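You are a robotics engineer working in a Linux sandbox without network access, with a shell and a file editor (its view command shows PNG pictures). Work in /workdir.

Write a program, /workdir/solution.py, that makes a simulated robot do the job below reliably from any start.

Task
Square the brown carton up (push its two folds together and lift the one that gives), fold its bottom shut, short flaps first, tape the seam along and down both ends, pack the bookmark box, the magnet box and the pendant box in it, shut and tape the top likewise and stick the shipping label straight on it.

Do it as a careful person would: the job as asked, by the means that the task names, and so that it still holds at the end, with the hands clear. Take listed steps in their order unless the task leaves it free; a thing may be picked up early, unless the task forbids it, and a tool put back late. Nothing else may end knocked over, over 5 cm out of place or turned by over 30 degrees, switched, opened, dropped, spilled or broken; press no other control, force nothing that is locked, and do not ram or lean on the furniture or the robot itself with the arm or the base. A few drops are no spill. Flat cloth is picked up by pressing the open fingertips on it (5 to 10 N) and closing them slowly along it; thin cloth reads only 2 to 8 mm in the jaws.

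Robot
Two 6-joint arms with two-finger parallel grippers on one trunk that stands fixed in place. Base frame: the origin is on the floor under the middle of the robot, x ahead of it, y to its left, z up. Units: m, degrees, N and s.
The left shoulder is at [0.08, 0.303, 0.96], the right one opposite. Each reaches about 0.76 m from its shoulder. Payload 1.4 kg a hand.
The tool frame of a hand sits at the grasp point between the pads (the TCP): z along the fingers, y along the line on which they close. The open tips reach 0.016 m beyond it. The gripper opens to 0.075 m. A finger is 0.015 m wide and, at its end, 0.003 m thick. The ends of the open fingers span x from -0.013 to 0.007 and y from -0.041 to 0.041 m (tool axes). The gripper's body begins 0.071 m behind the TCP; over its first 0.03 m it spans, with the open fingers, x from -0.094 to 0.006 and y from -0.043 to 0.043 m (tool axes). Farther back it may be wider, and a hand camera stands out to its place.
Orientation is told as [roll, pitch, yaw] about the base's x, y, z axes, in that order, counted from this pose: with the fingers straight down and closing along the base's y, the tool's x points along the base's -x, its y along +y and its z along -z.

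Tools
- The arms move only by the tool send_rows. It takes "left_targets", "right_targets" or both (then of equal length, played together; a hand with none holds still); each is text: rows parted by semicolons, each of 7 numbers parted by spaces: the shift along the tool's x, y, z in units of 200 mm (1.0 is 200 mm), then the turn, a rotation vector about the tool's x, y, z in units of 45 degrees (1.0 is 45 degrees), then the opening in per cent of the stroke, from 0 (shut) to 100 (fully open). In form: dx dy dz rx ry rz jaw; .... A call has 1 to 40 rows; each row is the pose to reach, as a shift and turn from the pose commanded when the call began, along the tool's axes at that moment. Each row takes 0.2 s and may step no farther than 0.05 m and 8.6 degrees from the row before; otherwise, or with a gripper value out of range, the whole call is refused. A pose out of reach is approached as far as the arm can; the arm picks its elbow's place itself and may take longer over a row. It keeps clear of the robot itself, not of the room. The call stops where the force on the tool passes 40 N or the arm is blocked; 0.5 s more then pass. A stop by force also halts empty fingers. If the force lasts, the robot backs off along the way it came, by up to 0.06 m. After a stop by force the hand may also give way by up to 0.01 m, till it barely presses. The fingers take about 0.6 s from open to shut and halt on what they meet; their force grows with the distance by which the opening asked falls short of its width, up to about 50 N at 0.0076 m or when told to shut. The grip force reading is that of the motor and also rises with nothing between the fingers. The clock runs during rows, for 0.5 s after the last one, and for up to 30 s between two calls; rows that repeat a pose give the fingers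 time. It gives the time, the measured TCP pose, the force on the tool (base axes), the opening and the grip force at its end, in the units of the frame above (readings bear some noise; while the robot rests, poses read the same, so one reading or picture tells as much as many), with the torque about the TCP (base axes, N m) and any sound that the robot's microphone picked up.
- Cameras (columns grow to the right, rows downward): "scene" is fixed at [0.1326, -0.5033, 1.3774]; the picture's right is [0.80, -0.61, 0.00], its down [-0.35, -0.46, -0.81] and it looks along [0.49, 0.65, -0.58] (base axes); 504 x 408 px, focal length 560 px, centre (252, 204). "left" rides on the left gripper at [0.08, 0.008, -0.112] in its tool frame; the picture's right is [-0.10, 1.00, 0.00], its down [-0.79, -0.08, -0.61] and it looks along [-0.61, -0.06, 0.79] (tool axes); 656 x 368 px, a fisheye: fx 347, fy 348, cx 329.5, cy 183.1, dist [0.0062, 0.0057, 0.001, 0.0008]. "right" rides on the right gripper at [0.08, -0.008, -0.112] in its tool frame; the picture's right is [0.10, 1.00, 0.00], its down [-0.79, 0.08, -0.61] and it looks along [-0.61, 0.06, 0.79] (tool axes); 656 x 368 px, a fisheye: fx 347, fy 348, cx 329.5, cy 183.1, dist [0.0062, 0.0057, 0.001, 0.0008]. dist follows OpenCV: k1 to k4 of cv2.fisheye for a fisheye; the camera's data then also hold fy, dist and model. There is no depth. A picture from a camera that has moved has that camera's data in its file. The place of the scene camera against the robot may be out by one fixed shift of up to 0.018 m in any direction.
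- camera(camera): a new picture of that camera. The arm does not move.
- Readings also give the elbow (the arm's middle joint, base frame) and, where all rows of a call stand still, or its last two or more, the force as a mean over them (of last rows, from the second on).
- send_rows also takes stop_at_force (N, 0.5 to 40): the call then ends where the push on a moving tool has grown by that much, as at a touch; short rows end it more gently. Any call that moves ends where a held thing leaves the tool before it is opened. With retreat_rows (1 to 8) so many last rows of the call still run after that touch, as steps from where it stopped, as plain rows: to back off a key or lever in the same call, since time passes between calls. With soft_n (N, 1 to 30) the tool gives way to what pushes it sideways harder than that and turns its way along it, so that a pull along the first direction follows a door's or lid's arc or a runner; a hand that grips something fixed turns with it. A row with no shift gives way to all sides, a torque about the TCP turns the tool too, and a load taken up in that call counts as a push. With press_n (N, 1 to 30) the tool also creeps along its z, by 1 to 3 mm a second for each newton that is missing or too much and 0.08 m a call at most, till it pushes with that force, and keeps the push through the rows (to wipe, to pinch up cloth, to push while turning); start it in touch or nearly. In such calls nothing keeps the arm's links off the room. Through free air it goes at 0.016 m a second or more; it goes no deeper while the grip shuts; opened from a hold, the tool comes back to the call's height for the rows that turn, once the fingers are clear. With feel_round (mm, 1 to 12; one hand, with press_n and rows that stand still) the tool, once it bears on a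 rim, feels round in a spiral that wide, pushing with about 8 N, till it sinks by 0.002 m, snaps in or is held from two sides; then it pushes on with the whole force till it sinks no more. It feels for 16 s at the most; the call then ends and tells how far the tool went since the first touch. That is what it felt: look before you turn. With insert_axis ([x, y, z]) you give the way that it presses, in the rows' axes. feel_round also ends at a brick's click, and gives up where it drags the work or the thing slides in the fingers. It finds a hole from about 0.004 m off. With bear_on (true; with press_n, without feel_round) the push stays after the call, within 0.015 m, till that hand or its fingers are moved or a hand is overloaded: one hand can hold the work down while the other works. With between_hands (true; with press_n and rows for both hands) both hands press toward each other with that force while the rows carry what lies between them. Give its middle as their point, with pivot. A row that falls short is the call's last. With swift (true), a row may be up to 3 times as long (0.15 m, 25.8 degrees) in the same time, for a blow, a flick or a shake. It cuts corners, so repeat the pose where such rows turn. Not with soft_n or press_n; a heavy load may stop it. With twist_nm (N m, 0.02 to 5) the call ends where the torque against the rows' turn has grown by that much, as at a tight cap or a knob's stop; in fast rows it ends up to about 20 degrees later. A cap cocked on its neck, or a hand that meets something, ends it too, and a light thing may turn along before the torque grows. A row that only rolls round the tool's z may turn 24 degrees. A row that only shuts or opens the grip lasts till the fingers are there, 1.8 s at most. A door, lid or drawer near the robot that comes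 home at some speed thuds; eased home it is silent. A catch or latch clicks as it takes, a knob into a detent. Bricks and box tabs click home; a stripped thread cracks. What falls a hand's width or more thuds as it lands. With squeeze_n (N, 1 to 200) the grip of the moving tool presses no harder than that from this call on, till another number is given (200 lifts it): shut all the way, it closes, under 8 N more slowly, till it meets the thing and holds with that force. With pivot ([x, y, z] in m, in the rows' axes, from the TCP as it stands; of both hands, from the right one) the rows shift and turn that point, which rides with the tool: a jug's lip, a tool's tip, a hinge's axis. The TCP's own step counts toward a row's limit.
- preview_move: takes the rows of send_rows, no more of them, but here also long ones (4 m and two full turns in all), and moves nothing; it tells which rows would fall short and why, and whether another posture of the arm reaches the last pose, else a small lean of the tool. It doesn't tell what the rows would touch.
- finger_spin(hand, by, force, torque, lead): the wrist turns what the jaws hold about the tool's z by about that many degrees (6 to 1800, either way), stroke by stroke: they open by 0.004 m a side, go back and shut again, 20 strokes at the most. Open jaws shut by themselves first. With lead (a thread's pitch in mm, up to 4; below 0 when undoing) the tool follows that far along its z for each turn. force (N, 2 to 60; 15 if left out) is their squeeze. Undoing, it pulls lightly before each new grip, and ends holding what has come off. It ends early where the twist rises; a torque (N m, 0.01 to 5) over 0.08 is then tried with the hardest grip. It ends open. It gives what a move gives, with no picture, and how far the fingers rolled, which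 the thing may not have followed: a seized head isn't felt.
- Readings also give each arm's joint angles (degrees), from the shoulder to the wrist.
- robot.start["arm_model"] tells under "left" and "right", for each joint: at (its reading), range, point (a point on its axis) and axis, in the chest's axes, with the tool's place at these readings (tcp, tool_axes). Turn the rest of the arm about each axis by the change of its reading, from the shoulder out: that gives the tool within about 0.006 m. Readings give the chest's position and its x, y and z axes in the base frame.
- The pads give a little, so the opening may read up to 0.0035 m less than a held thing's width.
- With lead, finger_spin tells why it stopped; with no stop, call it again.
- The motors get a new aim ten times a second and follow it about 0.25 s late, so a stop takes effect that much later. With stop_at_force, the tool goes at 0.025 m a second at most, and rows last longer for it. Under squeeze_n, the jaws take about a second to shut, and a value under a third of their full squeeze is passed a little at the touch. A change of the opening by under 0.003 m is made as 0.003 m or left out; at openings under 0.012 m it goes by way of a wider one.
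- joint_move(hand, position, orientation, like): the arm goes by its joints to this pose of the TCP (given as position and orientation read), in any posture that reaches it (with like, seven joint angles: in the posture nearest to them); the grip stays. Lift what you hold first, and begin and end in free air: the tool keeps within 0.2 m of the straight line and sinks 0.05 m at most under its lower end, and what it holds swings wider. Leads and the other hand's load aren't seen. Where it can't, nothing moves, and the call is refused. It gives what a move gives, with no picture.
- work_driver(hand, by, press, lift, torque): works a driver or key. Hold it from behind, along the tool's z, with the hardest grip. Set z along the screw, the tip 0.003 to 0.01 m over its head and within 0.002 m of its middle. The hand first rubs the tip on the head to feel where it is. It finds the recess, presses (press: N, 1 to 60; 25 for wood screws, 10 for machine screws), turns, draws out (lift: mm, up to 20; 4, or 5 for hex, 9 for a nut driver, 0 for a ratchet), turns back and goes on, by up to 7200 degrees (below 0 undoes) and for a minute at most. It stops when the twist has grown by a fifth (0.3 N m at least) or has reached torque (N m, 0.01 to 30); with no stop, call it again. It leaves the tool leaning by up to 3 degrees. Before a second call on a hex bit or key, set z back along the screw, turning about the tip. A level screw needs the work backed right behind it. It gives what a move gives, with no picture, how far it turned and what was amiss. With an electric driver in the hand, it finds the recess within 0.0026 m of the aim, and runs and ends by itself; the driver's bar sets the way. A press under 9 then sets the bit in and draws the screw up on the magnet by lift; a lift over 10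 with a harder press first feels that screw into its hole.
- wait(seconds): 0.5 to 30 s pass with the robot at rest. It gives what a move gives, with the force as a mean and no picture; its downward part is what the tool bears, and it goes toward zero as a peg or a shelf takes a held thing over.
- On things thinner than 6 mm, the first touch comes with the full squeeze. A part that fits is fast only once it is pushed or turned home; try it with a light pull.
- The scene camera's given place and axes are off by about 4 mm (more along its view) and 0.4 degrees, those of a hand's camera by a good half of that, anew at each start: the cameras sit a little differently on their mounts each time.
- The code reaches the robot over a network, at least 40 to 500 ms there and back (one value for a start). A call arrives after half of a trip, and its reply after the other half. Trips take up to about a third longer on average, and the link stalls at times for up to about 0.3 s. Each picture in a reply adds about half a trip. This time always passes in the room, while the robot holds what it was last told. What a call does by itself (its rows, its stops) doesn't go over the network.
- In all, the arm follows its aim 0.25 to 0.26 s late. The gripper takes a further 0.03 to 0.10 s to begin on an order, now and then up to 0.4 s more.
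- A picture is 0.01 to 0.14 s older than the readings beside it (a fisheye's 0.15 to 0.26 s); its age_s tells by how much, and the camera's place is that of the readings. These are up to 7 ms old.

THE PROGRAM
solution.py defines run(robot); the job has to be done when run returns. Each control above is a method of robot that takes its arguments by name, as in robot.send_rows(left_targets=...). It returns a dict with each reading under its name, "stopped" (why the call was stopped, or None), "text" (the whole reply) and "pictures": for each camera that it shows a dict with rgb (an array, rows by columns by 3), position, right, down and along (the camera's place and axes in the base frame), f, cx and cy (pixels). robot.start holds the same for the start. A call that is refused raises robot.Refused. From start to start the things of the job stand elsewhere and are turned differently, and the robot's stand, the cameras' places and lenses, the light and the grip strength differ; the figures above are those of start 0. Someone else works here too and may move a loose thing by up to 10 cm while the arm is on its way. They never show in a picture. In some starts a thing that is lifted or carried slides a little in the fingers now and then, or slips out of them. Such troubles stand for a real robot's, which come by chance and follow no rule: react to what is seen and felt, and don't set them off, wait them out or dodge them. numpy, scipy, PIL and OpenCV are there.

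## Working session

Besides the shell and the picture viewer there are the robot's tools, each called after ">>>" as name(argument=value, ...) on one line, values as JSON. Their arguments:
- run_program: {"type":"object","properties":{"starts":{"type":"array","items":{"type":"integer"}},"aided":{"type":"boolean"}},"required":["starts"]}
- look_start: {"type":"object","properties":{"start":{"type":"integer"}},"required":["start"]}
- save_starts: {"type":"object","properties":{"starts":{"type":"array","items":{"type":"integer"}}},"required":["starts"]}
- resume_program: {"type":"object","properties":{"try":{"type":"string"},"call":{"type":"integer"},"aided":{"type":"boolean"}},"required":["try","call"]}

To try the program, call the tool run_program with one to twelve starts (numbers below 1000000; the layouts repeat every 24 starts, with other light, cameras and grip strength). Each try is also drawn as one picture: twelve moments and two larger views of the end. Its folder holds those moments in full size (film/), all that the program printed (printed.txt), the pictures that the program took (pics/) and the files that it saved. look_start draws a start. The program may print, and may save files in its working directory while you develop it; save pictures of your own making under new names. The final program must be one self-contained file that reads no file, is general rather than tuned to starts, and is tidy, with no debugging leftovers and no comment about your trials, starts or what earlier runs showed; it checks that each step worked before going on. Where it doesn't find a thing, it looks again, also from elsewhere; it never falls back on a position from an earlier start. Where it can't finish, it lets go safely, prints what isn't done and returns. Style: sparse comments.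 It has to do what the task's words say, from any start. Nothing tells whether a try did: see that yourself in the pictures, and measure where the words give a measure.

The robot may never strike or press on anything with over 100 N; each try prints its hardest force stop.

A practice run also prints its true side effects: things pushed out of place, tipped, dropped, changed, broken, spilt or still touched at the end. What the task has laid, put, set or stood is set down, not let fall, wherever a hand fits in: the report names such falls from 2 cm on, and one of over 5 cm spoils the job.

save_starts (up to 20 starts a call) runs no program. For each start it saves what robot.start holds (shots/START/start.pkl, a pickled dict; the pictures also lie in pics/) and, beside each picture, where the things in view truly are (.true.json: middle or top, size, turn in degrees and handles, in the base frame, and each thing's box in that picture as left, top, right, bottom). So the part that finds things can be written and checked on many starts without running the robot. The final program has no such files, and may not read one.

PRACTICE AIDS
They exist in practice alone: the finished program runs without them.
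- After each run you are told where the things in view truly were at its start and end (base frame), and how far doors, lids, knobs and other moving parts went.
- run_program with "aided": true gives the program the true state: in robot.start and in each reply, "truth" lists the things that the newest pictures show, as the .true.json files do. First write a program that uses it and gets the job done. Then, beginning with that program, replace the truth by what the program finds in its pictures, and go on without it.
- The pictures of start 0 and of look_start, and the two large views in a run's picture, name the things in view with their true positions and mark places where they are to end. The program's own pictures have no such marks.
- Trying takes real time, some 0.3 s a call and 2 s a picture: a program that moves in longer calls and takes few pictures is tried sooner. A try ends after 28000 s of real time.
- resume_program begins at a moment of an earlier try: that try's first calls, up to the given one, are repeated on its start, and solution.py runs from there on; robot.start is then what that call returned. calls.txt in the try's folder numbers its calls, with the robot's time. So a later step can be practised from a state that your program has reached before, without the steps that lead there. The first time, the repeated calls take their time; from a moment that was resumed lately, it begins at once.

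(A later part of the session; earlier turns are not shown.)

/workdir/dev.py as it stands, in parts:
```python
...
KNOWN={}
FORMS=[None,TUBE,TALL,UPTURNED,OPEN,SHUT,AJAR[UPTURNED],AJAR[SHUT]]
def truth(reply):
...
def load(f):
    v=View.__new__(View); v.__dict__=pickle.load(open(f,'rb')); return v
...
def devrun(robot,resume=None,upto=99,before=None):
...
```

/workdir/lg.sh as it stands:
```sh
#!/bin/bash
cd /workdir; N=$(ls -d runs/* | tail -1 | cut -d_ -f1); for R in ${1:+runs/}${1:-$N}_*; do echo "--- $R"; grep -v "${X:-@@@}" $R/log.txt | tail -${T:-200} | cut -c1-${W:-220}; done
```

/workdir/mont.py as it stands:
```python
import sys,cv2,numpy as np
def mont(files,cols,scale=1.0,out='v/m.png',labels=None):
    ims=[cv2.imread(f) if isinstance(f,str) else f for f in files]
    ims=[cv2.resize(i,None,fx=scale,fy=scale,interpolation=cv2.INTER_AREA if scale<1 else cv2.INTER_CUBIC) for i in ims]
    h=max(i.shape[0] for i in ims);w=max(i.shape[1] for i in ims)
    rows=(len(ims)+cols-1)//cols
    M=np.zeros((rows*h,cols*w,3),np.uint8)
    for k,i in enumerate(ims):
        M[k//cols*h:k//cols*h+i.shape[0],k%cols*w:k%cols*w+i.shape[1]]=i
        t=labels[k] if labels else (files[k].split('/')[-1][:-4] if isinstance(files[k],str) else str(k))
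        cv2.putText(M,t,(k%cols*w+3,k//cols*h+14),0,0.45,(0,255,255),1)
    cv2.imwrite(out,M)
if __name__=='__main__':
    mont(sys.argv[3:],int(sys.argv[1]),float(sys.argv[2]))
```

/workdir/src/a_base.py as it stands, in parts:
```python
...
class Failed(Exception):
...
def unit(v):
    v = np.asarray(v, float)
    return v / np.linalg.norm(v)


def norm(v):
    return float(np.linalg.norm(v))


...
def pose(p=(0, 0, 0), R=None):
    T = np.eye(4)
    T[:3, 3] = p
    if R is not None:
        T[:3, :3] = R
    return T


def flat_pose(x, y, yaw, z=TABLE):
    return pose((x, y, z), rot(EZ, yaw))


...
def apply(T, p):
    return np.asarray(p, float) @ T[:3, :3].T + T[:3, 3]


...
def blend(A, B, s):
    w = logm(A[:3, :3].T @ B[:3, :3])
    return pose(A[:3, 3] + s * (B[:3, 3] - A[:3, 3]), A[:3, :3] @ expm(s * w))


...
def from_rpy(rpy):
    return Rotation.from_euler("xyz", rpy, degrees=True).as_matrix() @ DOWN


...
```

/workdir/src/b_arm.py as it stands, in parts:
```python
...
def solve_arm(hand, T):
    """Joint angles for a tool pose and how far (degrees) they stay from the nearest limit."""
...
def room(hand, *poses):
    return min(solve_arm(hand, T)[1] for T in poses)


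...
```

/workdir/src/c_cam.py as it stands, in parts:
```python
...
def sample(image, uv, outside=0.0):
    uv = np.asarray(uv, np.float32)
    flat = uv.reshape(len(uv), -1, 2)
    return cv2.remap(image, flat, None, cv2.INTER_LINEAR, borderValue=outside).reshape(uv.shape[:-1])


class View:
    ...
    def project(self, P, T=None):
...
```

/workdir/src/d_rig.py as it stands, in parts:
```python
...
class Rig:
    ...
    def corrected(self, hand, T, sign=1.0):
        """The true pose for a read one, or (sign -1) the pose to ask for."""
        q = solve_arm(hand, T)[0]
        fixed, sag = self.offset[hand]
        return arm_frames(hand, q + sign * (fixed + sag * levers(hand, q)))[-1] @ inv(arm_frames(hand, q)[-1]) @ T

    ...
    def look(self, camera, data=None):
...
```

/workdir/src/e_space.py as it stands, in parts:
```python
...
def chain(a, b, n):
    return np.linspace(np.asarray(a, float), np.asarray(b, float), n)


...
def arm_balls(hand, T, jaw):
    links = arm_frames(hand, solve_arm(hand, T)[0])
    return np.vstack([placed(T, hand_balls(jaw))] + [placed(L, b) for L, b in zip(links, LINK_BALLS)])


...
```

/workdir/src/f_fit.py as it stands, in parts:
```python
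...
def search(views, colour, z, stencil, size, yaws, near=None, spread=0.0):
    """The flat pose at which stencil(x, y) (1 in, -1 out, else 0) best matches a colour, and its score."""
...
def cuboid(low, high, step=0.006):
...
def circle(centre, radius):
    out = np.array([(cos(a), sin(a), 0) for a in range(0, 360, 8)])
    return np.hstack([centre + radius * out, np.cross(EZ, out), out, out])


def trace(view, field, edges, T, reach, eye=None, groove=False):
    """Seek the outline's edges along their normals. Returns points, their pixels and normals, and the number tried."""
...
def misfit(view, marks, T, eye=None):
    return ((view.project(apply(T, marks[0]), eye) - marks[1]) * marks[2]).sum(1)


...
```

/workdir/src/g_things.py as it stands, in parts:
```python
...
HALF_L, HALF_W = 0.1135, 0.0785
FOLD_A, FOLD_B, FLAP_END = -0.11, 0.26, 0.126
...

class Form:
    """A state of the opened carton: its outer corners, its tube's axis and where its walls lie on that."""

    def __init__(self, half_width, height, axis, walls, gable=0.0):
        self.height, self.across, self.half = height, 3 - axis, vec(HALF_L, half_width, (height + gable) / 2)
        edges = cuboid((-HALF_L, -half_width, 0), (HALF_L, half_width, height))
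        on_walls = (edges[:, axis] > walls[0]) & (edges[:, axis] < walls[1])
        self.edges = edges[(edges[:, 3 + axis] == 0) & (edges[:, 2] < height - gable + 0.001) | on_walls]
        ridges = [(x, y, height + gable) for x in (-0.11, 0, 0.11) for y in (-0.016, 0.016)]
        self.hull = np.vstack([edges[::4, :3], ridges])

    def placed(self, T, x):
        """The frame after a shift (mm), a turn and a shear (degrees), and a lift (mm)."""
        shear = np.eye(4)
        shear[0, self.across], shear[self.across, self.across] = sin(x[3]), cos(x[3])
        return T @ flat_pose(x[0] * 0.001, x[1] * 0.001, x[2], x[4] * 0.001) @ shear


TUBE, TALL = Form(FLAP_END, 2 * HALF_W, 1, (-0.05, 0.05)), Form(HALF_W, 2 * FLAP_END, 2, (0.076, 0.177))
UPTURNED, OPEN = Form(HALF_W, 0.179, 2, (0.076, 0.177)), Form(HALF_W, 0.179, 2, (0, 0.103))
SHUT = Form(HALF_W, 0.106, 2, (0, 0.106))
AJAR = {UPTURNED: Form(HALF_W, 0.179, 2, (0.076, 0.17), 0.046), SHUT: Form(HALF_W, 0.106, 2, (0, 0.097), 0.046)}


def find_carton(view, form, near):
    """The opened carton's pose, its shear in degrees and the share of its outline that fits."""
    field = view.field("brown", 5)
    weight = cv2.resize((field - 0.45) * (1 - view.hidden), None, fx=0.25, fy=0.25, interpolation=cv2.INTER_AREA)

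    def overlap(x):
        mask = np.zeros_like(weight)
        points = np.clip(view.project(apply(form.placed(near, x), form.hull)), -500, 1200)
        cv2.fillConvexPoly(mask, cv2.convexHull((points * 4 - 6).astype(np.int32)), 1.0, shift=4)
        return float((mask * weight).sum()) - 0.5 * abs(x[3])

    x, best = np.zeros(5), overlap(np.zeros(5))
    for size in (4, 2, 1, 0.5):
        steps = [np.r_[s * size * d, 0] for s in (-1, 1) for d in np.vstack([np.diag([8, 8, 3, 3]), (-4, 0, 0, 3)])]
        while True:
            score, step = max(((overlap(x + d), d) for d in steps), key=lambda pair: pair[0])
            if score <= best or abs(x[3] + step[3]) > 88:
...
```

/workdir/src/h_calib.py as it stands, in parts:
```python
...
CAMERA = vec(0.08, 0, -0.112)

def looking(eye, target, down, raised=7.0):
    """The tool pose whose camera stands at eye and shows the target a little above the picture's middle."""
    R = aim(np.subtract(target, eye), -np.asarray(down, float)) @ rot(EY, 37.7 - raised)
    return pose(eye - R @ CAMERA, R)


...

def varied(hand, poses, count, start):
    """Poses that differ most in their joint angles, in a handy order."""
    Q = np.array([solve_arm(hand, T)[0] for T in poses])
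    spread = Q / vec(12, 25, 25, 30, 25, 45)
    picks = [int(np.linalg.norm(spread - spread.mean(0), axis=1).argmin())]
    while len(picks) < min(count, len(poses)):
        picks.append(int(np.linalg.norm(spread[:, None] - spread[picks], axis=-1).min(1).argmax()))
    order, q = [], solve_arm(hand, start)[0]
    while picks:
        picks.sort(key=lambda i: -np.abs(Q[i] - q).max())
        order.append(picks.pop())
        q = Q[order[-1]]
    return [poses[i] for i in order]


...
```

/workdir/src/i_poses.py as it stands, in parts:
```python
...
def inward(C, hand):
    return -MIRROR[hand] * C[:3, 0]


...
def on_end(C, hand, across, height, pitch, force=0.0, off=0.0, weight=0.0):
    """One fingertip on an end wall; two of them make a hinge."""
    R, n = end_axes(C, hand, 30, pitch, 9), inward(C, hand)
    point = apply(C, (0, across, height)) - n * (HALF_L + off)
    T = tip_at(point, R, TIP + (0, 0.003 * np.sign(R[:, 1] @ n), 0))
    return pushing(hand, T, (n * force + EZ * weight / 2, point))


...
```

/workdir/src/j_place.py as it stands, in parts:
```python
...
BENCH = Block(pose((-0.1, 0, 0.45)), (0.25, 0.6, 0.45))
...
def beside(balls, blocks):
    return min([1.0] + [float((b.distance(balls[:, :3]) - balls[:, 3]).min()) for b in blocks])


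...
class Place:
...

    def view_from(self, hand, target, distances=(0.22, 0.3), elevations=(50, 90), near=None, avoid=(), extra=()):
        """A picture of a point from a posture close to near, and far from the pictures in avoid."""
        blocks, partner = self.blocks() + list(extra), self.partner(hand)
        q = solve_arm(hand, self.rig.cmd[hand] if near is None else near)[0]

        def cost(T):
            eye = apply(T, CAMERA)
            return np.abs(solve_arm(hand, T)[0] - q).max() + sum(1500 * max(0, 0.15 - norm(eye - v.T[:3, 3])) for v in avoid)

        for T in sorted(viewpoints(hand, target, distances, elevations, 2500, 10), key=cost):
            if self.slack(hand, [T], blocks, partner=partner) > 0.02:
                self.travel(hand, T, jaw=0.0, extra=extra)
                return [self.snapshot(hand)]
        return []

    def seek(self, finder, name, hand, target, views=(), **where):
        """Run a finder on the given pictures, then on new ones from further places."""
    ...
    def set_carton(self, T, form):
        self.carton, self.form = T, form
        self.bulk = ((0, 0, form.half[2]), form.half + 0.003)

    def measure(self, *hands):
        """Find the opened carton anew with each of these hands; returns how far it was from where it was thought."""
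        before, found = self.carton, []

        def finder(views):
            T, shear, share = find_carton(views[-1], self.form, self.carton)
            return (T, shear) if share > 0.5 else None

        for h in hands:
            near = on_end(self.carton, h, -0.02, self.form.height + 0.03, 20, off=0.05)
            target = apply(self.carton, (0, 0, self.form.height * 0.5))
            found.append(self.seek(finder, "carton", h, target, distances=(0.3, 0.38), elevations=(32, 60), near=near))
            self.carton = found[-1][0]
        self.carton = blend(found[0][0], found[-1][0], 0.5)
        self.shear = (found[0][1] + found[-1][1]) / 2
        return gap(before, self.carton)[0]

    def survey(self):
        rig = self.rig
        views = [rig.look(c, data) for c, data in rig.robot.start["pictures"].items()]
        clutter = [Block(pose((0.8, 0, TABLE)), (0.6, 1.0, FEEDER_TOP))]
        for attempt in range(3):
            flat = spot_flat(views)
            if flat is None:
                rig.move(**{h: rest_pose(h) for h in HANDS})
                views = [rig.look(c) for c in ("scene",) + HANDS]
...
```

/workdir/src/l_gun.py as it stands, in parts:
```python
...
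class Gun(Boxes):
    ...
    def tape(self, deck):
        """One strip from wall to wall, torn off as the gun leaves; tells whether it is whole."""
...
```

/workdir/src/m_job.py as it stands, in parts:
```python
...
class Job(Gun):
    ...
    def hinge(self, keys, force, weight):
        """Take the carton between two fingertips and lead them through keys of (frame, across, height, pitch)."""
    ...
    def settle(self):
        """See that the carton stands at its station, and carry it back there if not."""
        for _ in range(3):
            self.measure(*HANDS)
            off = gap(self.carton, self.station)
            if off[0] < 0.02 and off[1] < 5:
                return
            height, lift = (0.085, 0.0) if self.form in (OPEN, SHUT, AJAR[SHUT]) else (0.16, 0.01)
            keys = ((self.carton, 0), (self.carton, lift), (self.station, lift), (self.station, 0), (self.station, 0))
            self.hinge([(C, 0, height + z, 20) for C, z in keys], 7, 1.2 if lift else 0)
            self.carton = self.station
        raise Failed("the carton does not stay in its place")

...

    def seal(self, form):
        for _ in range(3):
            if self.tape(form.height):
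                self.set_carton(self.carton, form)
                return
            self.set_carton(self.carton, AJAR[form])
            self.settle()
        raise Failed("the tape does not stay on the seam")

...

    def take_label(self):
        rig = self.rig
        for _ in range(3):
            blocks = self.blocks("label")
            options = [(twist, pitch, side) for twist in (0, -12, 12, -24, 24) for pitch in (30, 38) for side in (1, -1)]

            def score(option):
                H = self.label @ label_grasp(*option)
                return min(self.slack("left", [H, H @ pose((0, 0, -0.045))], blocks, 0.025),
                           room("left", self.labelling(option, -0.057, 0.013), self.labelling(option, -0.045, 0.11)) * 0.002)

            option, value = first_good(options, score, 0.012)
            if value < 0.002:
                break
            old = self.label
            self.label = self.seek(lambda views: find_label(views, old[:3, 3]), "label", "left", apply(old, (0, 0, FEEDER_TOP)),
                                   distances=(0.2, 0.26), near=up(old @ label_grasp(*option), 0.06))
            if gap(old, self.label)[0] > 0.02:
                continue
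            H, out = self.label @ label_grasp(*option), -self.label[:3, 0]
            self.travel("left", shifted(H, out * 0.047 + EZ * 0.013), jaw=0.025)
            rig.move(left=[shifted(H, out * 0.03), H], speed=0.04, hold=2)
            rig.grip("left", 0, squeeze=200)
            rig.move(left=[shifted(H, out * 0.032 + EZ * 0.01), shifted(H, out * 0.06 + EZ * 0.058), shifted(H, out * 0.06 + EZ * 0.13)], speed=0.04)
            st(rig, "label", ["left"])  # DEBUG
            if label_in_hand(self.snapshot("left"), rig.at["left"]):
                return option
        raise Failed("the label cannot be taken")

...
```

```bash
cd /workdir && python3 - <<'EOF'
s=open('src/h_calib.py').read()
a=s.index('def looking'); b=s.index('def varied')
s=s[:a]+'''def looking(eye, target, down, aside=0.0):
    """The tool pose whose camera stands at eye and shows the target above the fingers, or that far aside."""
    R = aim(np.subtract(target, eye), -np.asarray(down, float)) @ rot(EX, aside) @ rot(EY, 33 if aside else 29)
    return pose(eye - R @ CAMERA, R)


def viewpoints(hand, target, distances, elevations, count, aside=0.0):
    dice = np.random.default_rng(1)
    for _ in range(count):
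        up, round_, roll = dice.uniform(*elevations), dice.uniform(0, 360), dice.uniform(0, 360)
        ray = vec(cos(up) * cos(round_), cos(up) * sin(round_), sin(up))
        down = rot(ray, roll) @ np.cross(ray, EX + EY * 0.1)
        T = looking(target + ray * dice.uniform(*distances), target, down, dice.choice((-aside, aside)))
        if room(hand, T) > 10:
            yield T


'''+s[b:]
open('src/h_calib.py','w').write(s)

s=open('src/j_place.py').read()
s=s.replace("near=None, avoid=(), extra=()):","near=None, avoid=(), extra=(), aside=0.0, side=EZ):")
s=s.replace('''        """A picture of a point from a posture close to near, and far from the pictures in avoid."""''','''        """A picture of a point from its given side, in a posture close to near and far from the pictures in avoid."""''')
s=s.replace('''            return np.abs(solve_arm(hand, T)[0] - q).max() + sum(1500 * max(0, 0.15 - norm(eye - v.T[:3, 3])) for v in avoid)
''','''            return (np.abs(solve_arm(hand, T)[0] - q).max() + 600 * max(0, 0.52 - unit(eye - target) @ side)
                    + sum(1500 * max(0, 0.15 - norm(eye - v.T[:3, 3])) for v in avoid))
''')
s=s.replace("viewpoints(hand, target, distances, elevations, 2500, 10)","viewpoints(hand, target, distances, elevations, 4000, aside)")
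a=s.index('    def measure'); b=s.index('    def survey')
s=s[:a]+'''    def view_carton(self, hand, finder):
        near = on_end(self.carton, hand, -0.02, self.form.height + 0.03, 20, off=0.05)
        return self.seek(finder, "carton", hand, apply(self.carton, (0, 0, self.form.half[2])), distances=(0.33, 0.4),
                         elevations=(32, 55), near=near, aside=27, side=-inward(self.carton, hand))

    def measure(self, *hands):
        """Find the opened carton anew with each of these hands; returns each picture with its own finding."""
        def finder(views):
            T, shear, share = find_carton(views[-1], self.form, self.carton)
            return (views[-1], T, shear) if share > 0.55 else None

        for _ in range(2):
            before, found = self.carton, []
            for h in hands:
                found.append(self.view_carton(h, finder))
                self.carton = found[-1][1]
            self.carton, self.shear = blend(found[0][1], found[-1][1], 0.5), (found[0][2] + found[-1][2]) / 2
            if gap(before, self.carton)[0] < 0.04:
                break
        return [f[:2] for f in found]

'''+s[b:]
open('src/j_place.py','w').write(s)

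s=open('src/g_things.py').read()
a=s.index('class Form'); 
s=s[:a]+'''class Form:
    """A state of the opened carton: its outline, its tube's axis and where its walls lie on that."""

    def __init__(self, half_width, height, axis, walls, gable=0.0, limp=False):
        self.height, self.across, self.limp = height, 3 - axis, limp
        self.half = vec(HALF_L, half_width, (height + gable) / 2)
        edges = cuboid((-HALF_L, -half_width, 0), (HALF_L, half_width, height))
        on_walls = (edges[:, axis] > walls[0]) & (edges[:, axis] < walls[1])
        self.edges = edges[(edges[:, 3 + axis] == 0) & (edges[:, 2] < height - gable + 0.001) | on_walls]
        ridges = [(x, y, height + gable) for x in (-0.11, 0, 0.11) for y in (-0.016, 0.016)]
        self.hull = np.vstack([edges[::4, :3], ridges])

    def placed(self, T, x):
        """The frame after a shift (mm), a turn and a shear (degrees), and a lift (mm)."""
        shear = np.eye(4)
        shear[0, self.across], shear[self.across, self.across] = sin(x[3] * self.limp), cos(x[3] * self.limp)
        return T @ flat_pose(x[0] * 0.001, x[1] * 0.001, x[2], x[4] * 0.001) @ shear


TUBE = Form(FLAP_END, 2 * HALF_W, 1, (-0.05, 0.05), limp=True)
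TALL = Form(HALF_W, 2 * FLAP_END, 2, (0.076, 0.177), limp=True)
UPTURNED, LYING = Form(HALF_W, 0.179, 2, (0.076, 0.177)), Form(0.0895, 2 * HALF_W, 1, (-0.013, 0.09))
OPEN, SHUT = Form(HALF_W, 0.179, 2, (0, 0.103)), Form(HALF_W, 0.106, 2, (0, 0.106))
AJAR = {UPTURNED: Form(HALF_W, 0.179, 2, (0.076, 0.17), 0.046), SHUT: Form(HALF_W, 0.106, 2, (0, 0.097), 0.046)}


def find_carton(view, form, near):
    """The opened carton's pose, its shear in degrees and the share of its outline that fits."""
    field = view.field("brown", 5)
    weight = cv2.resize((field - 0.45) * (1 - view.hidden), None, fx=0.25, fy=0.25, interpolation=cv2.INTER_AREA)

    def overlap(x):
        mask = np.zeros_like(weight)
        points = np.clip(view.project(apply(form.placed(near, x), form.hull)), -500, 1200)
        cv2.fillConvexPoly(mask, cv2.convexHull((points * 4 - 6).astype(np.int32)), 1.0, shift=4)
        return float((mask * weight).sum()) - 0.5 * abs(x[3])

    def climb(x):
        best = overlap(x)
        for size in (4, 2, 1, 0.5):
            steps = [np.r_[s * size * d, 0] for s in (-1, 1) for d in np.vstack([np.diag([8, 8, 3, 3]), (-4, 0, 0, 3)])]
            while True:
                score, step = max(((overlap(x + d), d) for d in steps), key=lambda pair: pair[0])
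                if score <= best or abs(x[3] + step[3]) > 88:
                    break
                x, best = x + step, score
        return best, x

    def settle_on_edges(first):
        x = first
        for reach in (14, 8, 4, 3):
            marks, scale = trace(view, field, form.edges, form.placed(near, x), reach), max(1.0, reach / 4)
            x = least_squares(lambda x: np.r_[scale * np.arctan(misfit(view, marks, form.placed(near, x)) / scale),
                                              (x - first) / (10, 10, 4, 3, 1.2)], x, max_nfev=25).x
        return (np.abs(misfit(view, marks, form.placed(near, x))) < 2.5).sum() / max(marks[3], 50), x

    starts = [np.zeros(5)] + [vec(a, 0, 0, shear, 0) for a in (-80, 0) for shear in (35, 70) if form is TUBE]
    share, x = settle_on_edges(max(map(climb, starts), key=lambda pair: pair[0])[1])
    print(f"      fit {view.name} {x.round(1)} {share:.2f}")  # DEBUG
    return near @ flat_pose(x[0] * 0.001, x[1] * 0.001, x[2], 0), x[3], share


def tape_share(view, C, a, b, across):
    """The share of a line on the carton that shows tape, which is more strongly coloured than the card beside it."""
    uv = view.project(apply(C, chain(a, b, 15)[:, None] + np.outer((-0.042, -0.008, 0.008, 0.042), across)))
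    strength, seen = sample(view.saturation, uv), sample(view.hidden, uv, 1.0).max(1) < 0.01
    shows = strength[:, 1:3].max(1) > 1.35 * np.median(strength[seen][:, ::3]) if seen.any() else seen
    print(f"      tape {view.name} {(shows & seen).sum()}/{seen.sum()}", strength[seen].mean(0) if seen.any() else "")  # DEBUG
    return (shows & seen).sum() / max(seen.sum(), 5)
'''
open('src/g_things.py','w').write(s)

s=open('src/m_job.py').read()
a=s.index('    def seal'); b=s.index('    def take_label')
s=s[:a]+'''    def tails_show(self, found, a, b, across=EY):
        """Whether each hand's picture shows tape on its end wall between these places (across, height)."""
        ends = [(view, C, MIRROR[view.name] * HALF_L) for view, C in found if view.name in HANDS]
        return all([tape_share(view, C, (end, *a), (end, *b), across) > 0.6 for view, C, end in ends])

    def seal(self, form):
        deck = form.height
        for _ in range(3):
            good = self.tape(deck)
            self.set_carton(self.carton, form if good else AJAR[form])
            found = self.settle()
            seam = min(tape_share(view, C, (-0.1, 0, deck), (0.1, 0, deck), EY) for view, C in found if view.name in HANDS)
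            if good and seam > 0.8 and self.tails_show(found, (0, deck - 0.01), (0, deck - 0.038)):
                return
        raise Failed("the tape does not stay on the seam")

    def turn_over(self):
        """Lift the carton off-centre so that it swings onto its far side, then tip it on over that side's edge."""
        C, S = self.carton, self.station
        keys = [(C, -0.05, 0.086, 30), (C, -0.04, 0.12, 28), (C, -0.04, 0.15, 25), (C, -0.04, 0.165, 22), (C, -0.05, 0.135, 20)]
        for _ in range(3):
            self.hinge(keys + [(S, 0.153 * sin(a) - 0.06, 0.153 * cos(a), 16 + a / 8) for a in range(-30, 55, 12)], 5, 0.4)
            self.set_carton(S @ pose((0, 0.018, 0)), OPEN)
            if self.is_in(OPEN, (0, 0.01), (0, 0.038), EY):
                self.settle()
                return
            if not self.is_in(LYING, (0.08, HALF_W), (0.052, HALF_W), EZ):
                break
            keys = [(self.carton, -0.0035, 0.1285, 20), (self.carton, -0.0035, 0.135, 20)]
        raise Failed("the carton does not turn over")

    def is_in(self, form, *tail):
        self.set_carton(self.carton, form)
        self.bulk = ((0, 0, 0.09), (0.125, 0.13, 0.095))
        try:
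            fits = self.tails_show(self.measure("right", "left"), *tail)
        except Failed:
            return False
        self.set_carton(self.carton, form)
        return fits

'''+s[b:]
s=s.replace('''            self.measure(*HANDS)
            off = gap(self.carton, self.station)
            if off[0] < 0.02 and off[1] < 5:
                return
''','''            found = self.measure(*HANDS)
            off = gap(self.carton, self.station)
            if off[0] < 0.02 and off[1] < 6:
                return found
''')
s=s.replace('"""See that the carton stands at its station, and carry it back there if not."""','"""Measure the carton, and carry it back to its station if it has left it."""')
open('src/m_job.py','w').write(s)
s=open('dev.py').read()
s=s.replace("AJAR[SHUT]]","AJAR[SHUT],LYING]")
open('dev.py','w').write(s)
EOF
python3 - <<'EOF'
from dev import *
for S in (flat_pose(0.42,-0.13,-89),flat_pose(0.48,-0.15,-85)):
  for a in range(-30,55,12):
    P={h:on_end(S,h,0.153*sin(a)-0.06,0.153*cos(a),16+a/8,5) for h in HANDS}
    print(a,[(round(room(h,P[h])),round(beside(arm_balls(h,P[h],0),[BENCH])*1000)) for h in HANDS],end=' | ')
  print()
EOF
cat > solution.py <<'EOF'
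import sys; sys.path.insert(0,'/workdir')
from dev import *
def pre(j):
    f=j.settle(); deck=0.179
    [tape_share(view, C, (-0.1, 0, deck), (0.1, 0, deck), EY) for view, C in f]; j.tails_show(f,(0,deck-0.01),(0,deck-0.038))
def run(robot):
    devrun(robot,('058_start1','5'),99,pre)
EOF
```

```text
-30 [(49, 52), (36, 51)] | -18 [(54, 61), (43, 62)] | -6 [(60, 61), (49, 62)] | 6 [(66, 60), (51, 62)] | 18 [(70, 58), (54, 61)] | 30 [(72, 57), (55, 60)] | 42 [(68, 54), (56, 58)] | 54 [(66, 52), (56, 56)] | 
-30 [(60, 60), (43, 61)] | -18 [(63, 59), (42, 61)] | -6 [(66, 58), (42, 60)] | 6 [(66, 56), (42, 58)] | 18 [(60, 54), (44, 56)] | 30 [(55, 52), (46, 54)] | 42 [(51, 49), (49, 51)] | 54 [(48, 46), (52, 48)] | 
```

>>> resume_program(try="058_start1", call=250, aided=true)

```text
start 1: the program ran to its end; ended at 666 s after 110 calls; force stops 1, the hardest at 46 N; side effects: none; picture: runs/059_start1/film.png
truly, at the start (base frame, m): brown carton middle [0.359, -0.075, 0.742], turned -83.0 degrees; bookmark box middle [0.398, 0.344, 0.751], turned 74.0 degrees; brown carton inside top [0.315, -0.081, 0.818], turned -83.0 degrees; magnet box middle [0.403, 0.149, 0.755], turned -177.0 degrees; pendant box middle [0.579, -0.071, 0.757], turned 59.0 degrees; shipping label middle [0.54, 0.128, 0.815], turned -110.0 degrees; brown carton left bottom flap middle [0.27, -0.051, 0.748], turned to 0.0 degrees (shut 90.0, open 0.0); brown carton left wall middle [0.354, -0.04, 0.748], turned to 2.0 degrees (shut 90.0, open 0.0); brown carton front bottom flap middle [0.271, -0.087, 0.742], turned to 0.0 degrees (shut 90.0, open 0.0); brown carton back wall middle [0.378, -0.224, 0.751], turned to 178.0 degrees (shut 90.0, open 0.0); brown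 carton back bottom flap middle [0.29, -0.235, 0.751], turned to 0.0 degrees (shut 90.0, open 0.0); brown carton left top flap middle [0.439, -0.03, 0.748], turned to 0.0 degrees (shut 90.0, open 0.0); brown carton front top flap middle [0.447, -0.064, 0.742], turned to 0.0 degrees (shut 90.0, open 0.0); brown carton right bottom flap middle [0.298, -0.27, 0.744], turned to -0.0 degrees (shut 90.0, open 0.0); brown carton right wall middle [0.383, -0.259, 0.744], turned to 2.0 degrees (shut 90.0, open 0.0); brown carton back top flap middle [0.466, -0.212, 0.751], turned to 0.0 degrees (shut 90.0, open 0.0)
truly, at the end (base frame, m): brown carton middle [0.486, -0.136, 0.785], turned -90.0 degrees; bookmark box middle [0.398, 0.344, 0.751], turned 74.0 degrees; magnet box middle [0.403, 0.149, 0.755], turned -177.0 degrees; pendant box middle [0.583, -0.261, 0.757], turned 6.0 degrees; shipping label middle [0.54, 0.128, 0.815], turned -110.0 degrees; brown carton left top flap middle [0.464, -0.025, 0.898], turned to 0.1 degrees (shut 90.0, open 0.0); brown carton left wall middle [0.42, -0.024, 0.825], turned to 89.7 degrees (shut 90.0, open 0.0); brown carton right top flap middle [0.465, -0.247, 0.897], turned to 1.3 degrees (shut 90.0, open 0.0); brown carton back top flap middle [0.402, -0.137, 0.941], turned to 1.1 degrees (shut 90.0, open 0.0); brown carton left bottom flap middle [0.395, -0.063, 0.784], turned to 87.7 degrees (shut 90.0, open 0.0); brown carton back wall middle [0.355, -0.137, 0.865], turned to 90.3 degrees (shut 90.0, open 0.0); brown carton front top flap middle [0.532, -0.136, 0.861], turned to 0.2 degrees (shut 90.0, open 0.0); label feeder middle [0.564, 0.119, 0.777], turned -110.0 degrees; brown carton right wall middle [0.42, -0.248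, 0.825], turned to 89.7 degrees (shut 90.0, open 0.0); brown carton back bottom flap middle [0.342, -0.137, 0.786], turned to 51.8 degrees (shut 90.0, open 0.0); brown carton front bottom flap middle [0.421, -0.136, 0.742], turned to 58.6 degrees (shut 90.0, open 0.0)
truly, parts that move: brown carton left bottom flap turns from 90 (shut) to 0 (open) degrees: 0 at the start, 0 to 90 on the way, 87.7 at the end; brown carton left wall turns from 90 (shut) to 0 (open) degrees: 2 at the start, 2 to 89.9 on the way, 89.7 at the end; brown carton front bottom flap turns from 90 (shut) to 0 (open) degrees: 0 at the start, 0 to 90.3 on the way, 58.6 at the end; brown carton back wall turns from 90 (shut) to 0 (open) degrees: 178 at the start, 90.1 to 178 on the way, 90.3 at the end; brown carton back bottom flap turns from 90 (shut) to 0 (open) degrees: 0 at the start, 0 to 90 on the way, 51.8 at the end; brown carton left top flap turns from 90 (shut) to 0 (open) degrees: 0 at the start, 0 to 0.1 on the way, 0.1 at the end; brown carton front top flap turns from 90 (shut) to 0 (open) degrees: 0 at the start, 0 to 2.2 on the way, 0.2 at the end; brown carton right bottom flap turns from 90 (shut) to 0 (open) degrees: -0 at the start, -0 to 90 on the way, 87.5 at the end
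```

```bash
cd /workdir && X="goal [1-6]\|heard" ./lg.sh
```

```text
--- runs/059_start1
      fit left [-26.1  -5.2   0.7   0.   -0.5] 0.53
      fit left [-23.4  -4.1  -0.2  -0.   -3.3] 0.74
  travel trouble right None (0.052066128722965184, 5.360064393815643)
      fit right [-6.9  0.9 -0.1  0.  -2. ] 0.57
      fit left [ 2.7  0.4  0.   0.  -1.4] 0.59
      fit right [-4.3  1.4 -1.2  0.  -1.8] 0.57
      tape left 0/13 [0.375 0.377 0.385 0.38 ]
      tape right 0/15 [0.383 0.391 0.387 0.383]
      tape left 0/10 [0.386 0.38  0.388 0.122]
      tape right 3/3 [0.336 0.331 0.35  0.037]
-- 6 turning it over
      fit right [-24.6  72.1  -5.2  -0.    0.2] 0.46
      fit right [-3.8 42.2 -5.2  0.  -0. ] 0.73
      fit left [12.  27.1  0.2  0.   0.6] 0.43
      fit left [ 24.6  21.7 -16.8  -0.   -0.1] 0.20
      fit scene [-9.4 30.1 11.7  0.  -0.1] 0.52
      fit left [14.8 18.5 -0.5  0.   3. ] 0.57
      fit right [-8.5 18.7  0.3  0.  -0.3] 0.45
      fit right [-10.7   4.   -5.1   0.    0.8] 0.29
      fit scene [-9.6 14.1 -0.2  0.   0.1] 0.56
      fit left [15.8  0.2  0.4  0.   0.3] 0.42
      fit left [  9.6  -5.7 -11.5   0.   -0.4] 0.28
      fit scene [-6.1  9.6  9.9  0.   0.2] 0.56
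      fit left [18.6 -4.2 -4.5  0.   0.1] 0.42
      fit left [ 12.5 -13.2 -16.3   0.   -0.8] 0.26
      fit scene [-2.4  5.3  4.6  0.  -0.1] 0.54
      fit left [20.3 13.4 -3.5  0.  -0.4] 0.35
      fit scene [-3.3  5.3  4.1  0.  -0.2] 0.54
      fit left [19.  -4.5 -4.7  0.  -0.3] 0.38
      fit scene [ 2.8 -4.9 -4.9  0.   0.2] 0.56
      fit right [ 1.2  3.8  0.3  0.  -0.1] 0.45
      fit right [  5.3   7.7 -15.4   0.   -0.5] 0.36
      fit scene [ 0.1  0.1 -0.2  0.   0.1] 0.56
      fit left [ 7.2  2.8 -0.2 -0.   0. ] 0.45
      fit left [ 4.9 -7.4  3.9  0.   0.5] 0.40
      fit scene [-8.9 -1.  -0.3  0.   0. ] 0.68
      fit right [3.6 5.2 0.1 0.  0.2] 0.40
      fit right [ -0.1   6.2 -20.3   0.   -0.1] 0.45
      fit scene [ 0.3 -0.2  0.1  0.   0. ] 0.55
      fit right [ 2.8  1.6  0.3  0.  -0.5] 0.42
      fit scene [-6.3 11.5 10.5  0.  -0. ] 0.48
      fit right [3.4 1.7 0.  0.  0.6] 0.44
      fit scene [-8.6  9.9 10.9  0.   0.1] 0.44
Traceback (most recent call last):
  File "/workdir/dev.py", line 93, in devrun
  File "/workdir/src/m_job.py", line 257, in turn_over
  File "/workdir/src/m_job.py", line 173, in settle
  File "/workdir/src/j_place.py", line 158, in measure
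  File "/workdir/src/j_place.py", line 146, in view_carton
  File "/workdir/src/j_place.py", line 129, in seek
dev.Failed: the carton is not to be seen
[#359 665s] END | l p=[0.424 0.054 0.954] e=[-1. -1. -1.] F=[-2.5  1.8 -1.1] o=0.0 | r p=[ 0.483 -0.237  1.078] e=[-1.  3.  1.] F=[1.9 1.3 1.5] o=0.0
   carton true-in-frame [15. -9. 85.] yaw -0.7 z-axis [-0.85  0.    0.52] kb=52 fb=59 lb=88 lW=90 rb=88 | b -9 9 0.3 | m -3 8 0.2 | p 2 11 -6.0 | gun 34 65 -91.6
```

```bash
cd /workdir && python3 - <<'EOF'
s=open('src/j_place.py').read()
s=s.replace('''            return (views[-1], T, shear) if share > 0.55 else None
''','''            if share > 0.4:
                self.carton = T
            return (views[-1], T, shear) if share > 0.6 and views[-1].name in HANDS else None
''')
s=s.replace('''                found.append(self.view_carton(h, finder))
                self.carton = found[-1][1]
''','''                found.append(self.view_carton(h, finder))
''')
open('src/j_place.py','w').write(s)
s=open('src/m_job.py').read()
s=s.replace(" for view, C in found if view.name in HANDS"," for view, C in found")
open('src/m_job.py','w').write(s)
EOF
cat > solution.py <<'EOF'
import sys; sys.path.insert(0,'/workdir')
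from dev import *
def run(robot):
    devrun(robot,('057_start1','4'),99,lambda j:j.set_carton(j.carton,AJAR[UPTURNED]))
EOF
```

```text
(no output)
```

>>> resume_program(try="057_start1", call=215, aided=true)

```text
start 1: the program ran to its end; ended at 745 s after 123 calls; force stops 0; side effects: none; picture: runs/060_start1/film.png
truly, at the start (base frame, m): brown carton middle [0.359, -0.075, 0.742], turned -83.0 degrees; bookmark box middle [0.398, 0.344, 0.751], turned 74.0 degrees; brown carton inside top [0.315, -0.081, 0.818], turned -83.0 degrees; magnet box middle [0.403, 0.149, 0.755], turned -177.0 degrees; pendant box middle [0.579, -0.071, 0.757], turned 59.0 degrees; shipping label middle [0.54, 0.128, 0.815], turned -110.0 degrees; brown carton left bottom flap middle [0.27, -0.051, 0.748], turned to 0.0 degrees (shut 90.0, open 0.0); brown carton left wall middle [0.354, -0.04, 0.748], turned to 2.0 degrees (shut 90.0, open 0.0); brown carton front bottom flap middle [0.271, -0.087, 0.742], turned to 0.0 degrees (shut 90.0, open 0.0); brown carton back wall middle [0.378, -0.224, 0.751], turned to 178.0 degrees (shut 90.0, open 0.0); brown carton back bottom flap middle [0.29, -0.235, 0.751], turned to 0.0 degrees (shut 90.0, open 0.0); brown carton left top flap middle [0.439, -0.03, 0.748], turned to 0.0 degrees (shut 90.0, open 0.0); brown carton front top flap middle [0.447, -0.064, 0.742], turned to 0.0 degrees (shut 90.0, open 0.0); brown carton right bottom flap middle [0.298, -0.27, 0.744], turned to -0.0 degrees (shut 90.0, open 0.0); brown carton right wall middle [0.383, -0.259, 0.744], turned to 2.0 degrees (shut 90.0, open 0.0); brown carton back top flap middle [0.466, -0.212, 0.751], turned to 0.0 degrees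 (shut 90.0, open 0.0)
truly, at the end (base frame, m): brown carton middle [0.35, -0.128, 0.866], turned -94.0 degrees; bookmark box middle [0.398, 0.344, 0.751], turned 74.0 degrees; brown carton inside top [0.426, -0.134, 0.911], turned -94.0 degrees; magnet box middle [0.403, 0.149, 0.755], turned -177.0 degrees; pendant box middle [0.582, -0.261, 0.757], turned 7.0 degrees; brown carton left wall middle [0.435, -0.023, 0.866], turned to 89.4 degrees (shut 90.0, open 0.0); brown carton left bottom flap middle [0.432, -0.061, 0.913], turned to 90.0 degrees (shut 90.0, open 0.0); brown carton right bottom flap middle [0.421, -0.208, 0.913], turned to 90.0 degrees (shut 90.0, open 0.0); brown carton right wall middle [0.418, -0.246, 0.866], turned to 89.4 degrees (shut 90.0, open 0.0); brown carton front bottom flap middle [0.388, -0.131, 0.917], turned to 90.3 degrees (shut 90.0, open 0.0); brown carton left top flap middle [0.435, -0.023, 0.782], turned to -0.0 degrees (shut 90.0, open 0.0); brown carton front top flap middle [0.35, -0.128, 0.778], turned to -0.1 degrees (shut 90.0, open 0.0); brown carton right top flap middle [0.418, -0.246, 0.782], turned to -0.0 degrees (shut 90.0, open 0.0); brown carton back bottom flap middle [0.465, -0.138, 0.917], turned to 90.2 degrees (shut 90.0, open 0.0); brown carton back wall middle [0.503, -0.141, 0.866], turned to 90.6 degrees (shut 90.0, open 0.0); red tape gun middle [0.451, -0.523, 0.769], turned 41.0 degrees
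truly, parts that move: brown carton left bottom flap turns from 90 (shut) to 0 (open) degrees: 0 at the start, 0 to 90 on the way, 90 at the end; brown carton left wall turns from 90 (shut) to 0 (open) degrees: 2 at the start, 2 to 89.4 on the way, 89.4 at the end; brown carton front bottom flap turns from 90 (shut) to 0 (open) degrees: 0 at the start, 0 to 90.3 on the way, 90.3 at the end; brown carton back wall turns from 90 (shut) to 0 (open) degrees: 178 at the start, 90.6 to 178 on the way, 90.6 at the end; brown carton back bottom flap turns from 90 (shut) to 0 (open) degrees: 0 at the start, 0 to 90.3 on the way, 90.2 at the end; brown carton left top flap turns from 90 (shut) to 0 (open) degrees: 0 at the start, 0 to 0 on the way, -0 at the end; brown carton front top flap turns from 90 (shut) to 0 (open) degrees: 0 at the start, -0.2 to 0.4 on the way, -0.1 at the end; brown carton right bottom flap turns from 90 (shut) to 0 (open) degrees: -0 at the start, -0 to 90 on the way, 90 at the end
```

```bash
cd /workdir && X="goal [1-6]\|heard" ./lg.sh
```

```text
--- runs/060_start1
-- 5 taping its bottom
      fit left [-9.3 -5.1 -1.1  0.  -0.2] 0.89
   steadying (0.0364, 80) [ -0.031  -0.033 -45.642  65.301 -17.727]
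     roll [130.   3. 125.] [ 5.649 -0.67  -0.1  ] 
     roll [ 90.  -4. 191.] [ 1.08  -1.339  3.5  ] rip, rip
     roll [ 17.  -1. 189.] [ 1.791  0.205 10.3  ] rip, rip
     roll [-88.   0. 191.] [ 3.335 -2.208  7.5  ] rip, rip, riprip, rip
     roll [-115.   -8.  172.] [-6.354  0.729  0.7  ] rip
     roll [-116.   -8.  128.] [ 2.719 -1.944  2.1  ] 
     roll [-137.   -2.  129.] [ 5.42  -1.885  2.3  ] 
     roll [-132.    1.  265.] [-2.842  0.634  0.8  ] 
   taped False kb=90 kt=2 fb=90 lb=90 lW=89 rb=90
      fit left [-2.9 -1.6 -0.2  0.   0. ] 0.94
      fit right [10.2  4.4 -0.5  0.  -1.7] 0.97
      tape left 14/14 [0.391 0.607 0.617 0.393]
      tape right 13/13 [0.396 0.701 0.689 0.396]
      fit left [-4.2 -1.8  0.2 -0.   0.1] 0.92
   steadying (0.0364, 80) [ -0.031  -0.033 -45.642  65.301 -17.727]
     roll [130.   3. 124.] [ 7.592 -1.228  1.   ] 
     roll [ 90.  -4. 189.] [ 1.266 -1.023  4.4  ] rip, rip
     roll [ 20.  -1. 187.] [ 1.74  -0.592 10.7  ] rip, rip
     roll [-88.  -0. 191.] [ 4.479 -1.123  8.1  ] rip, rip, riprip, rip
     roll [-113.  -10.  172.] [0.181 0.312 0.5  ] rip
     roll [-113.  -10.  131.] [ 3.506 -1.584  2.3  ] 
     roll [-137.   -0.  132.] [-0.561  0.967  0.7  ] 
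     roll [-131.    1.  264.] [-2.296 -0.144  0.9  ] 
   taped False kb=90 kt=2 fb=90 lb=90 lW=89 rb=90
      fit left [13.9  0.2  0.2 -0.  -0.4] 0.69
      fit right [-5.1  4.  -0.7  0.  -1.5] 0.99
      tape left 11/15 [0.374 0.58  0.589 0.376]
      tape right 14/14 [0.398 0.7   0.683 0.395]
      fit left [-11.1  -2.    0.2   0.   -0.1] 0.94
   steadying (0.0364, 80) [ -0.031  -0.033 -45.642  65.301 -17.727]
     roll [130.   2. 124.] [ 7.541 -0.434 -0.4  ] 
     roll [ 90.  -5. 190.] [ 0.655 -0.861  1.3  ] rip, rip
     roll [ 19.  -2. 188.] [ 1.472 -1.111  9.4  ] rip, rip
     roll [-89.  -0. 191.] [-2.071  1.074  6.9  ] rip, rip, riprip, rip
     roll [-113.  -12.  173.] [-4.684  1.212  0.9  ] 
     roll [-113.  -10.  129.] [ 1.559 -0.905  2.1  ] 
     roll [-137.   -2.  131.] [ 5.738 -2.048  1.4  ] 
OUT OF REACH right [ 68.  83.  27. -21. 162. -83.]
     roll [-131.    1.  264.] [-2.912  1.723  2.5  ] 
   taped False kb=90 kt=2 fb=90 lb=90 lW=89 rb=90
      fit left [-0.7 -0.2 -0.1  0.   0. ] 0.94
      fit right [ 9.5  4.5 -0.5  0.  -1.6] 0.99
      tape left 12/14 [0.393 0.605 0.61  0.395]
      tape right 13/13 [0.399 0.705 0.689 0.398]
Traceback (most recent call last):
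  File "/workdir/dev.py", line 93, in devrun
  File "/workdir/src/m_job.py", line 339, in <lambda>
  File "/workdir/src/m_job.py", line 247, in seal
dev.Failed: the tape does not stay on the seam
[#337 744s] END | l p=[0.3   0.055 0.928] e=[-1.  1.  0.] F=[-1.3  0.5 -0.1] o=0.0 | r p=[ 0.282 -0.299  0.965] e=[ 1.  1. -0.] F=[ 1.2 -1.   0.9] o=0.0
   carton true-in-frame [ 12.   4. 126.] yaw -0.5 z-axis [ 1.   -0.08  0.  ] kb=90 kt=2 fb=90 lb=90 lW=89 rb=90 | b -9 9 0.3 | m -3 8 0.2 | p 3 11 -7.0 | gun 7 7 0.1
```

```bash
cd /workdir && cat >> dev.py <<'EOF'
def runviews(run,rig):
    # (name, view) for every picture of a run, posed as the rig would
    import re
    R=sorted(glob.glob('/workdir/runs/'+run+'*'))[-1]; reads=[]
    for blk in re.split(r'(?m)^#',open(R+'/texts.txt').read())[1:]:
        g=lambda k:eval(re.search(k+r': (.*)',blk)[1])
        reads.append({h:(pose(g(h+'_position'),from_rpy(g(h+'_orientation'))),g(h+'_opening')) for h in HANDS})
    for f in sorted(glob.glob(R+'/pics/*.png'),key=lambda f:int(os.path.basename(f).split('_')[0])):
        cam=f[:-4].split('_')[-1]
        if cam=='scene': continue
        d=json.load(open(f[:-4]+'.json')); d['rgb']=cv2.imread(f)[...,::-1]
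        r=min(reads,key=lambda r:norm(apply(r[cam][0],(0.08,-0.008*MIRROR[cam],-0.112))-d['position']))
        for h in HANDS: rig.read[h]=r[h][0]; rig.at[h]=rig.corrected(h,r[h][0]); rig.last[h+'_opening']=r[h][1]
        yield os.path.basename(f)[:-4],rig.look(cam,d)
def loadjob(run,tag):
    n,a,b,known=pickle.load(open(sorted(glob.glob('/workdir/runs/'+run+'*'))[-1]+f'/state_{tag}.pkl','rb'))
    job=Job.__new__(Job); job.__dict__.update(a); job.rig=Rig.__new__(Rig); job.rig.__dict__.update(b); KNOWN.update(known)
    if isinstance(job.form,int): job.form=FORMS[job.form]
    return job
def overlay(v,P,name):
    im=v.rgb[...,::-1].copy(); im[v.hidden>0.5]//=2
    for u in v.project(P): cv2.circle(im,(int(round(u[0]*16)),int(round(u[1]*16))),12,(0,255,0),-1,shift=4)
    cv2.imwrite(name,im)
EOF
cat > t23.py <<'EOF'
from dev import *
job=loadjob('057','4'); C=flat_pose(0.4262,-0.134,-94.3)
print(job.rig.offset); i=0
for run in ('058','060'):
  for name,v in runviews(run,job.rig):
    if run=='058' and name[:3] not in('295','298'): continue
    T,sh,share=find_carton(v,UPTURNED,C)
    if share>0.6:
        print(name,solve_arm(v.name,v.read)[0].round(),'eye',apply(inv(C),v.T[:3,3]).round(2))
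        if i<4: overlay(v,apply(T,UPTURNED.edges[:,:3]),f'v/a{i}.png'); i+=1
EOF
python3 t23.py; python3 mont.py 2 1.0 v/a[0-3].png
```

```text
{'left': array([[ 0.604, -0.637,  0.387,  1.428,  3.313, -2.09 ],
       [-0.   ,  2.214, -0.741,  7.827, 11.291, -1.327]]), 'right': array([[ 0.999,  0.392, -0.906,  1.064, -0.211, -2.873],
       [-0.   , -0.061, -1.352,  8.128,  4.524, -0.098]])}
      fit left [ 2.1  1.7  0.1  0.  -3.3] 0.83
295_left [42. 18. 94. 39. 72. 37.] eye [-0.16 -0.2   0.29]
      fit right [-1.2 -1.   1.   0.  -1.1] 0.99
298_right [  0.   4. 108.  58.  62.   5.] eye [ 0.15 -0.17  0.31]
      fit right [0. 0. 0. 0. 0.] 0.00
      fit left [-13.4  -4.6   1.    0.   -0.4] 0.45
      fit left [-8.7 -4.9  1.4  0.  -3.4] 0.91
295_left [ 24.  16. 109.  47.  51.  53.] eye [-0.22 -0.2   0.3 ]
      fit right [-7.1 -1.1  0.4  0.  -3. ] 0.95
298_right [-10.  -7. 116.  65.  78.   2.] eye [ 0.2  -0.22  0.32]
      fit right [0. 0. 0. 0. 0.] 0.00
      fit left [-9.8 -4.5  1.1  0.  -3.4] 0.88
309_left [ 24.  17. 109.  46.  51.  54.] eye [-0.22 -0.2   0.3 ]
      fit left [-7.1 -4.4  1.3  0.  -3.5] 0.94
339_left [ 23.  16. 110.  46.  51.  52.] eye [-0.22 -0.2   0.3 ]
      fit right [-7.7 -1.   0.4  0.  -3.1] 0.96
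342_right [-14.  -7. 115.  67.  77.  -2.] eye [ 0.22 -0.22  0.32]
      fit right [0. 0. 0. 0. 0.] 0.00
      fit left [-9.7 -4.3  1.1  0.  -3.3] 0.89
353_left [ 25.  17. 109.  45.  51.  55.] eye [-0.21 -0.2   0.3 ]
      fit left [-7.3 -4.3  1.3 -0.  -3.5] 0.89
383_left [ 24.  16. 110.  46.  51.  53.] eye [-0.22 -0.2   0.3 ]
      fit right [-7.1 -0.7  0.2  0.  -2.9] 0.94
386_right [-10.  -8. 116.  66.  78.   3.] eye [ 0.2  -0.22  0.32]
```

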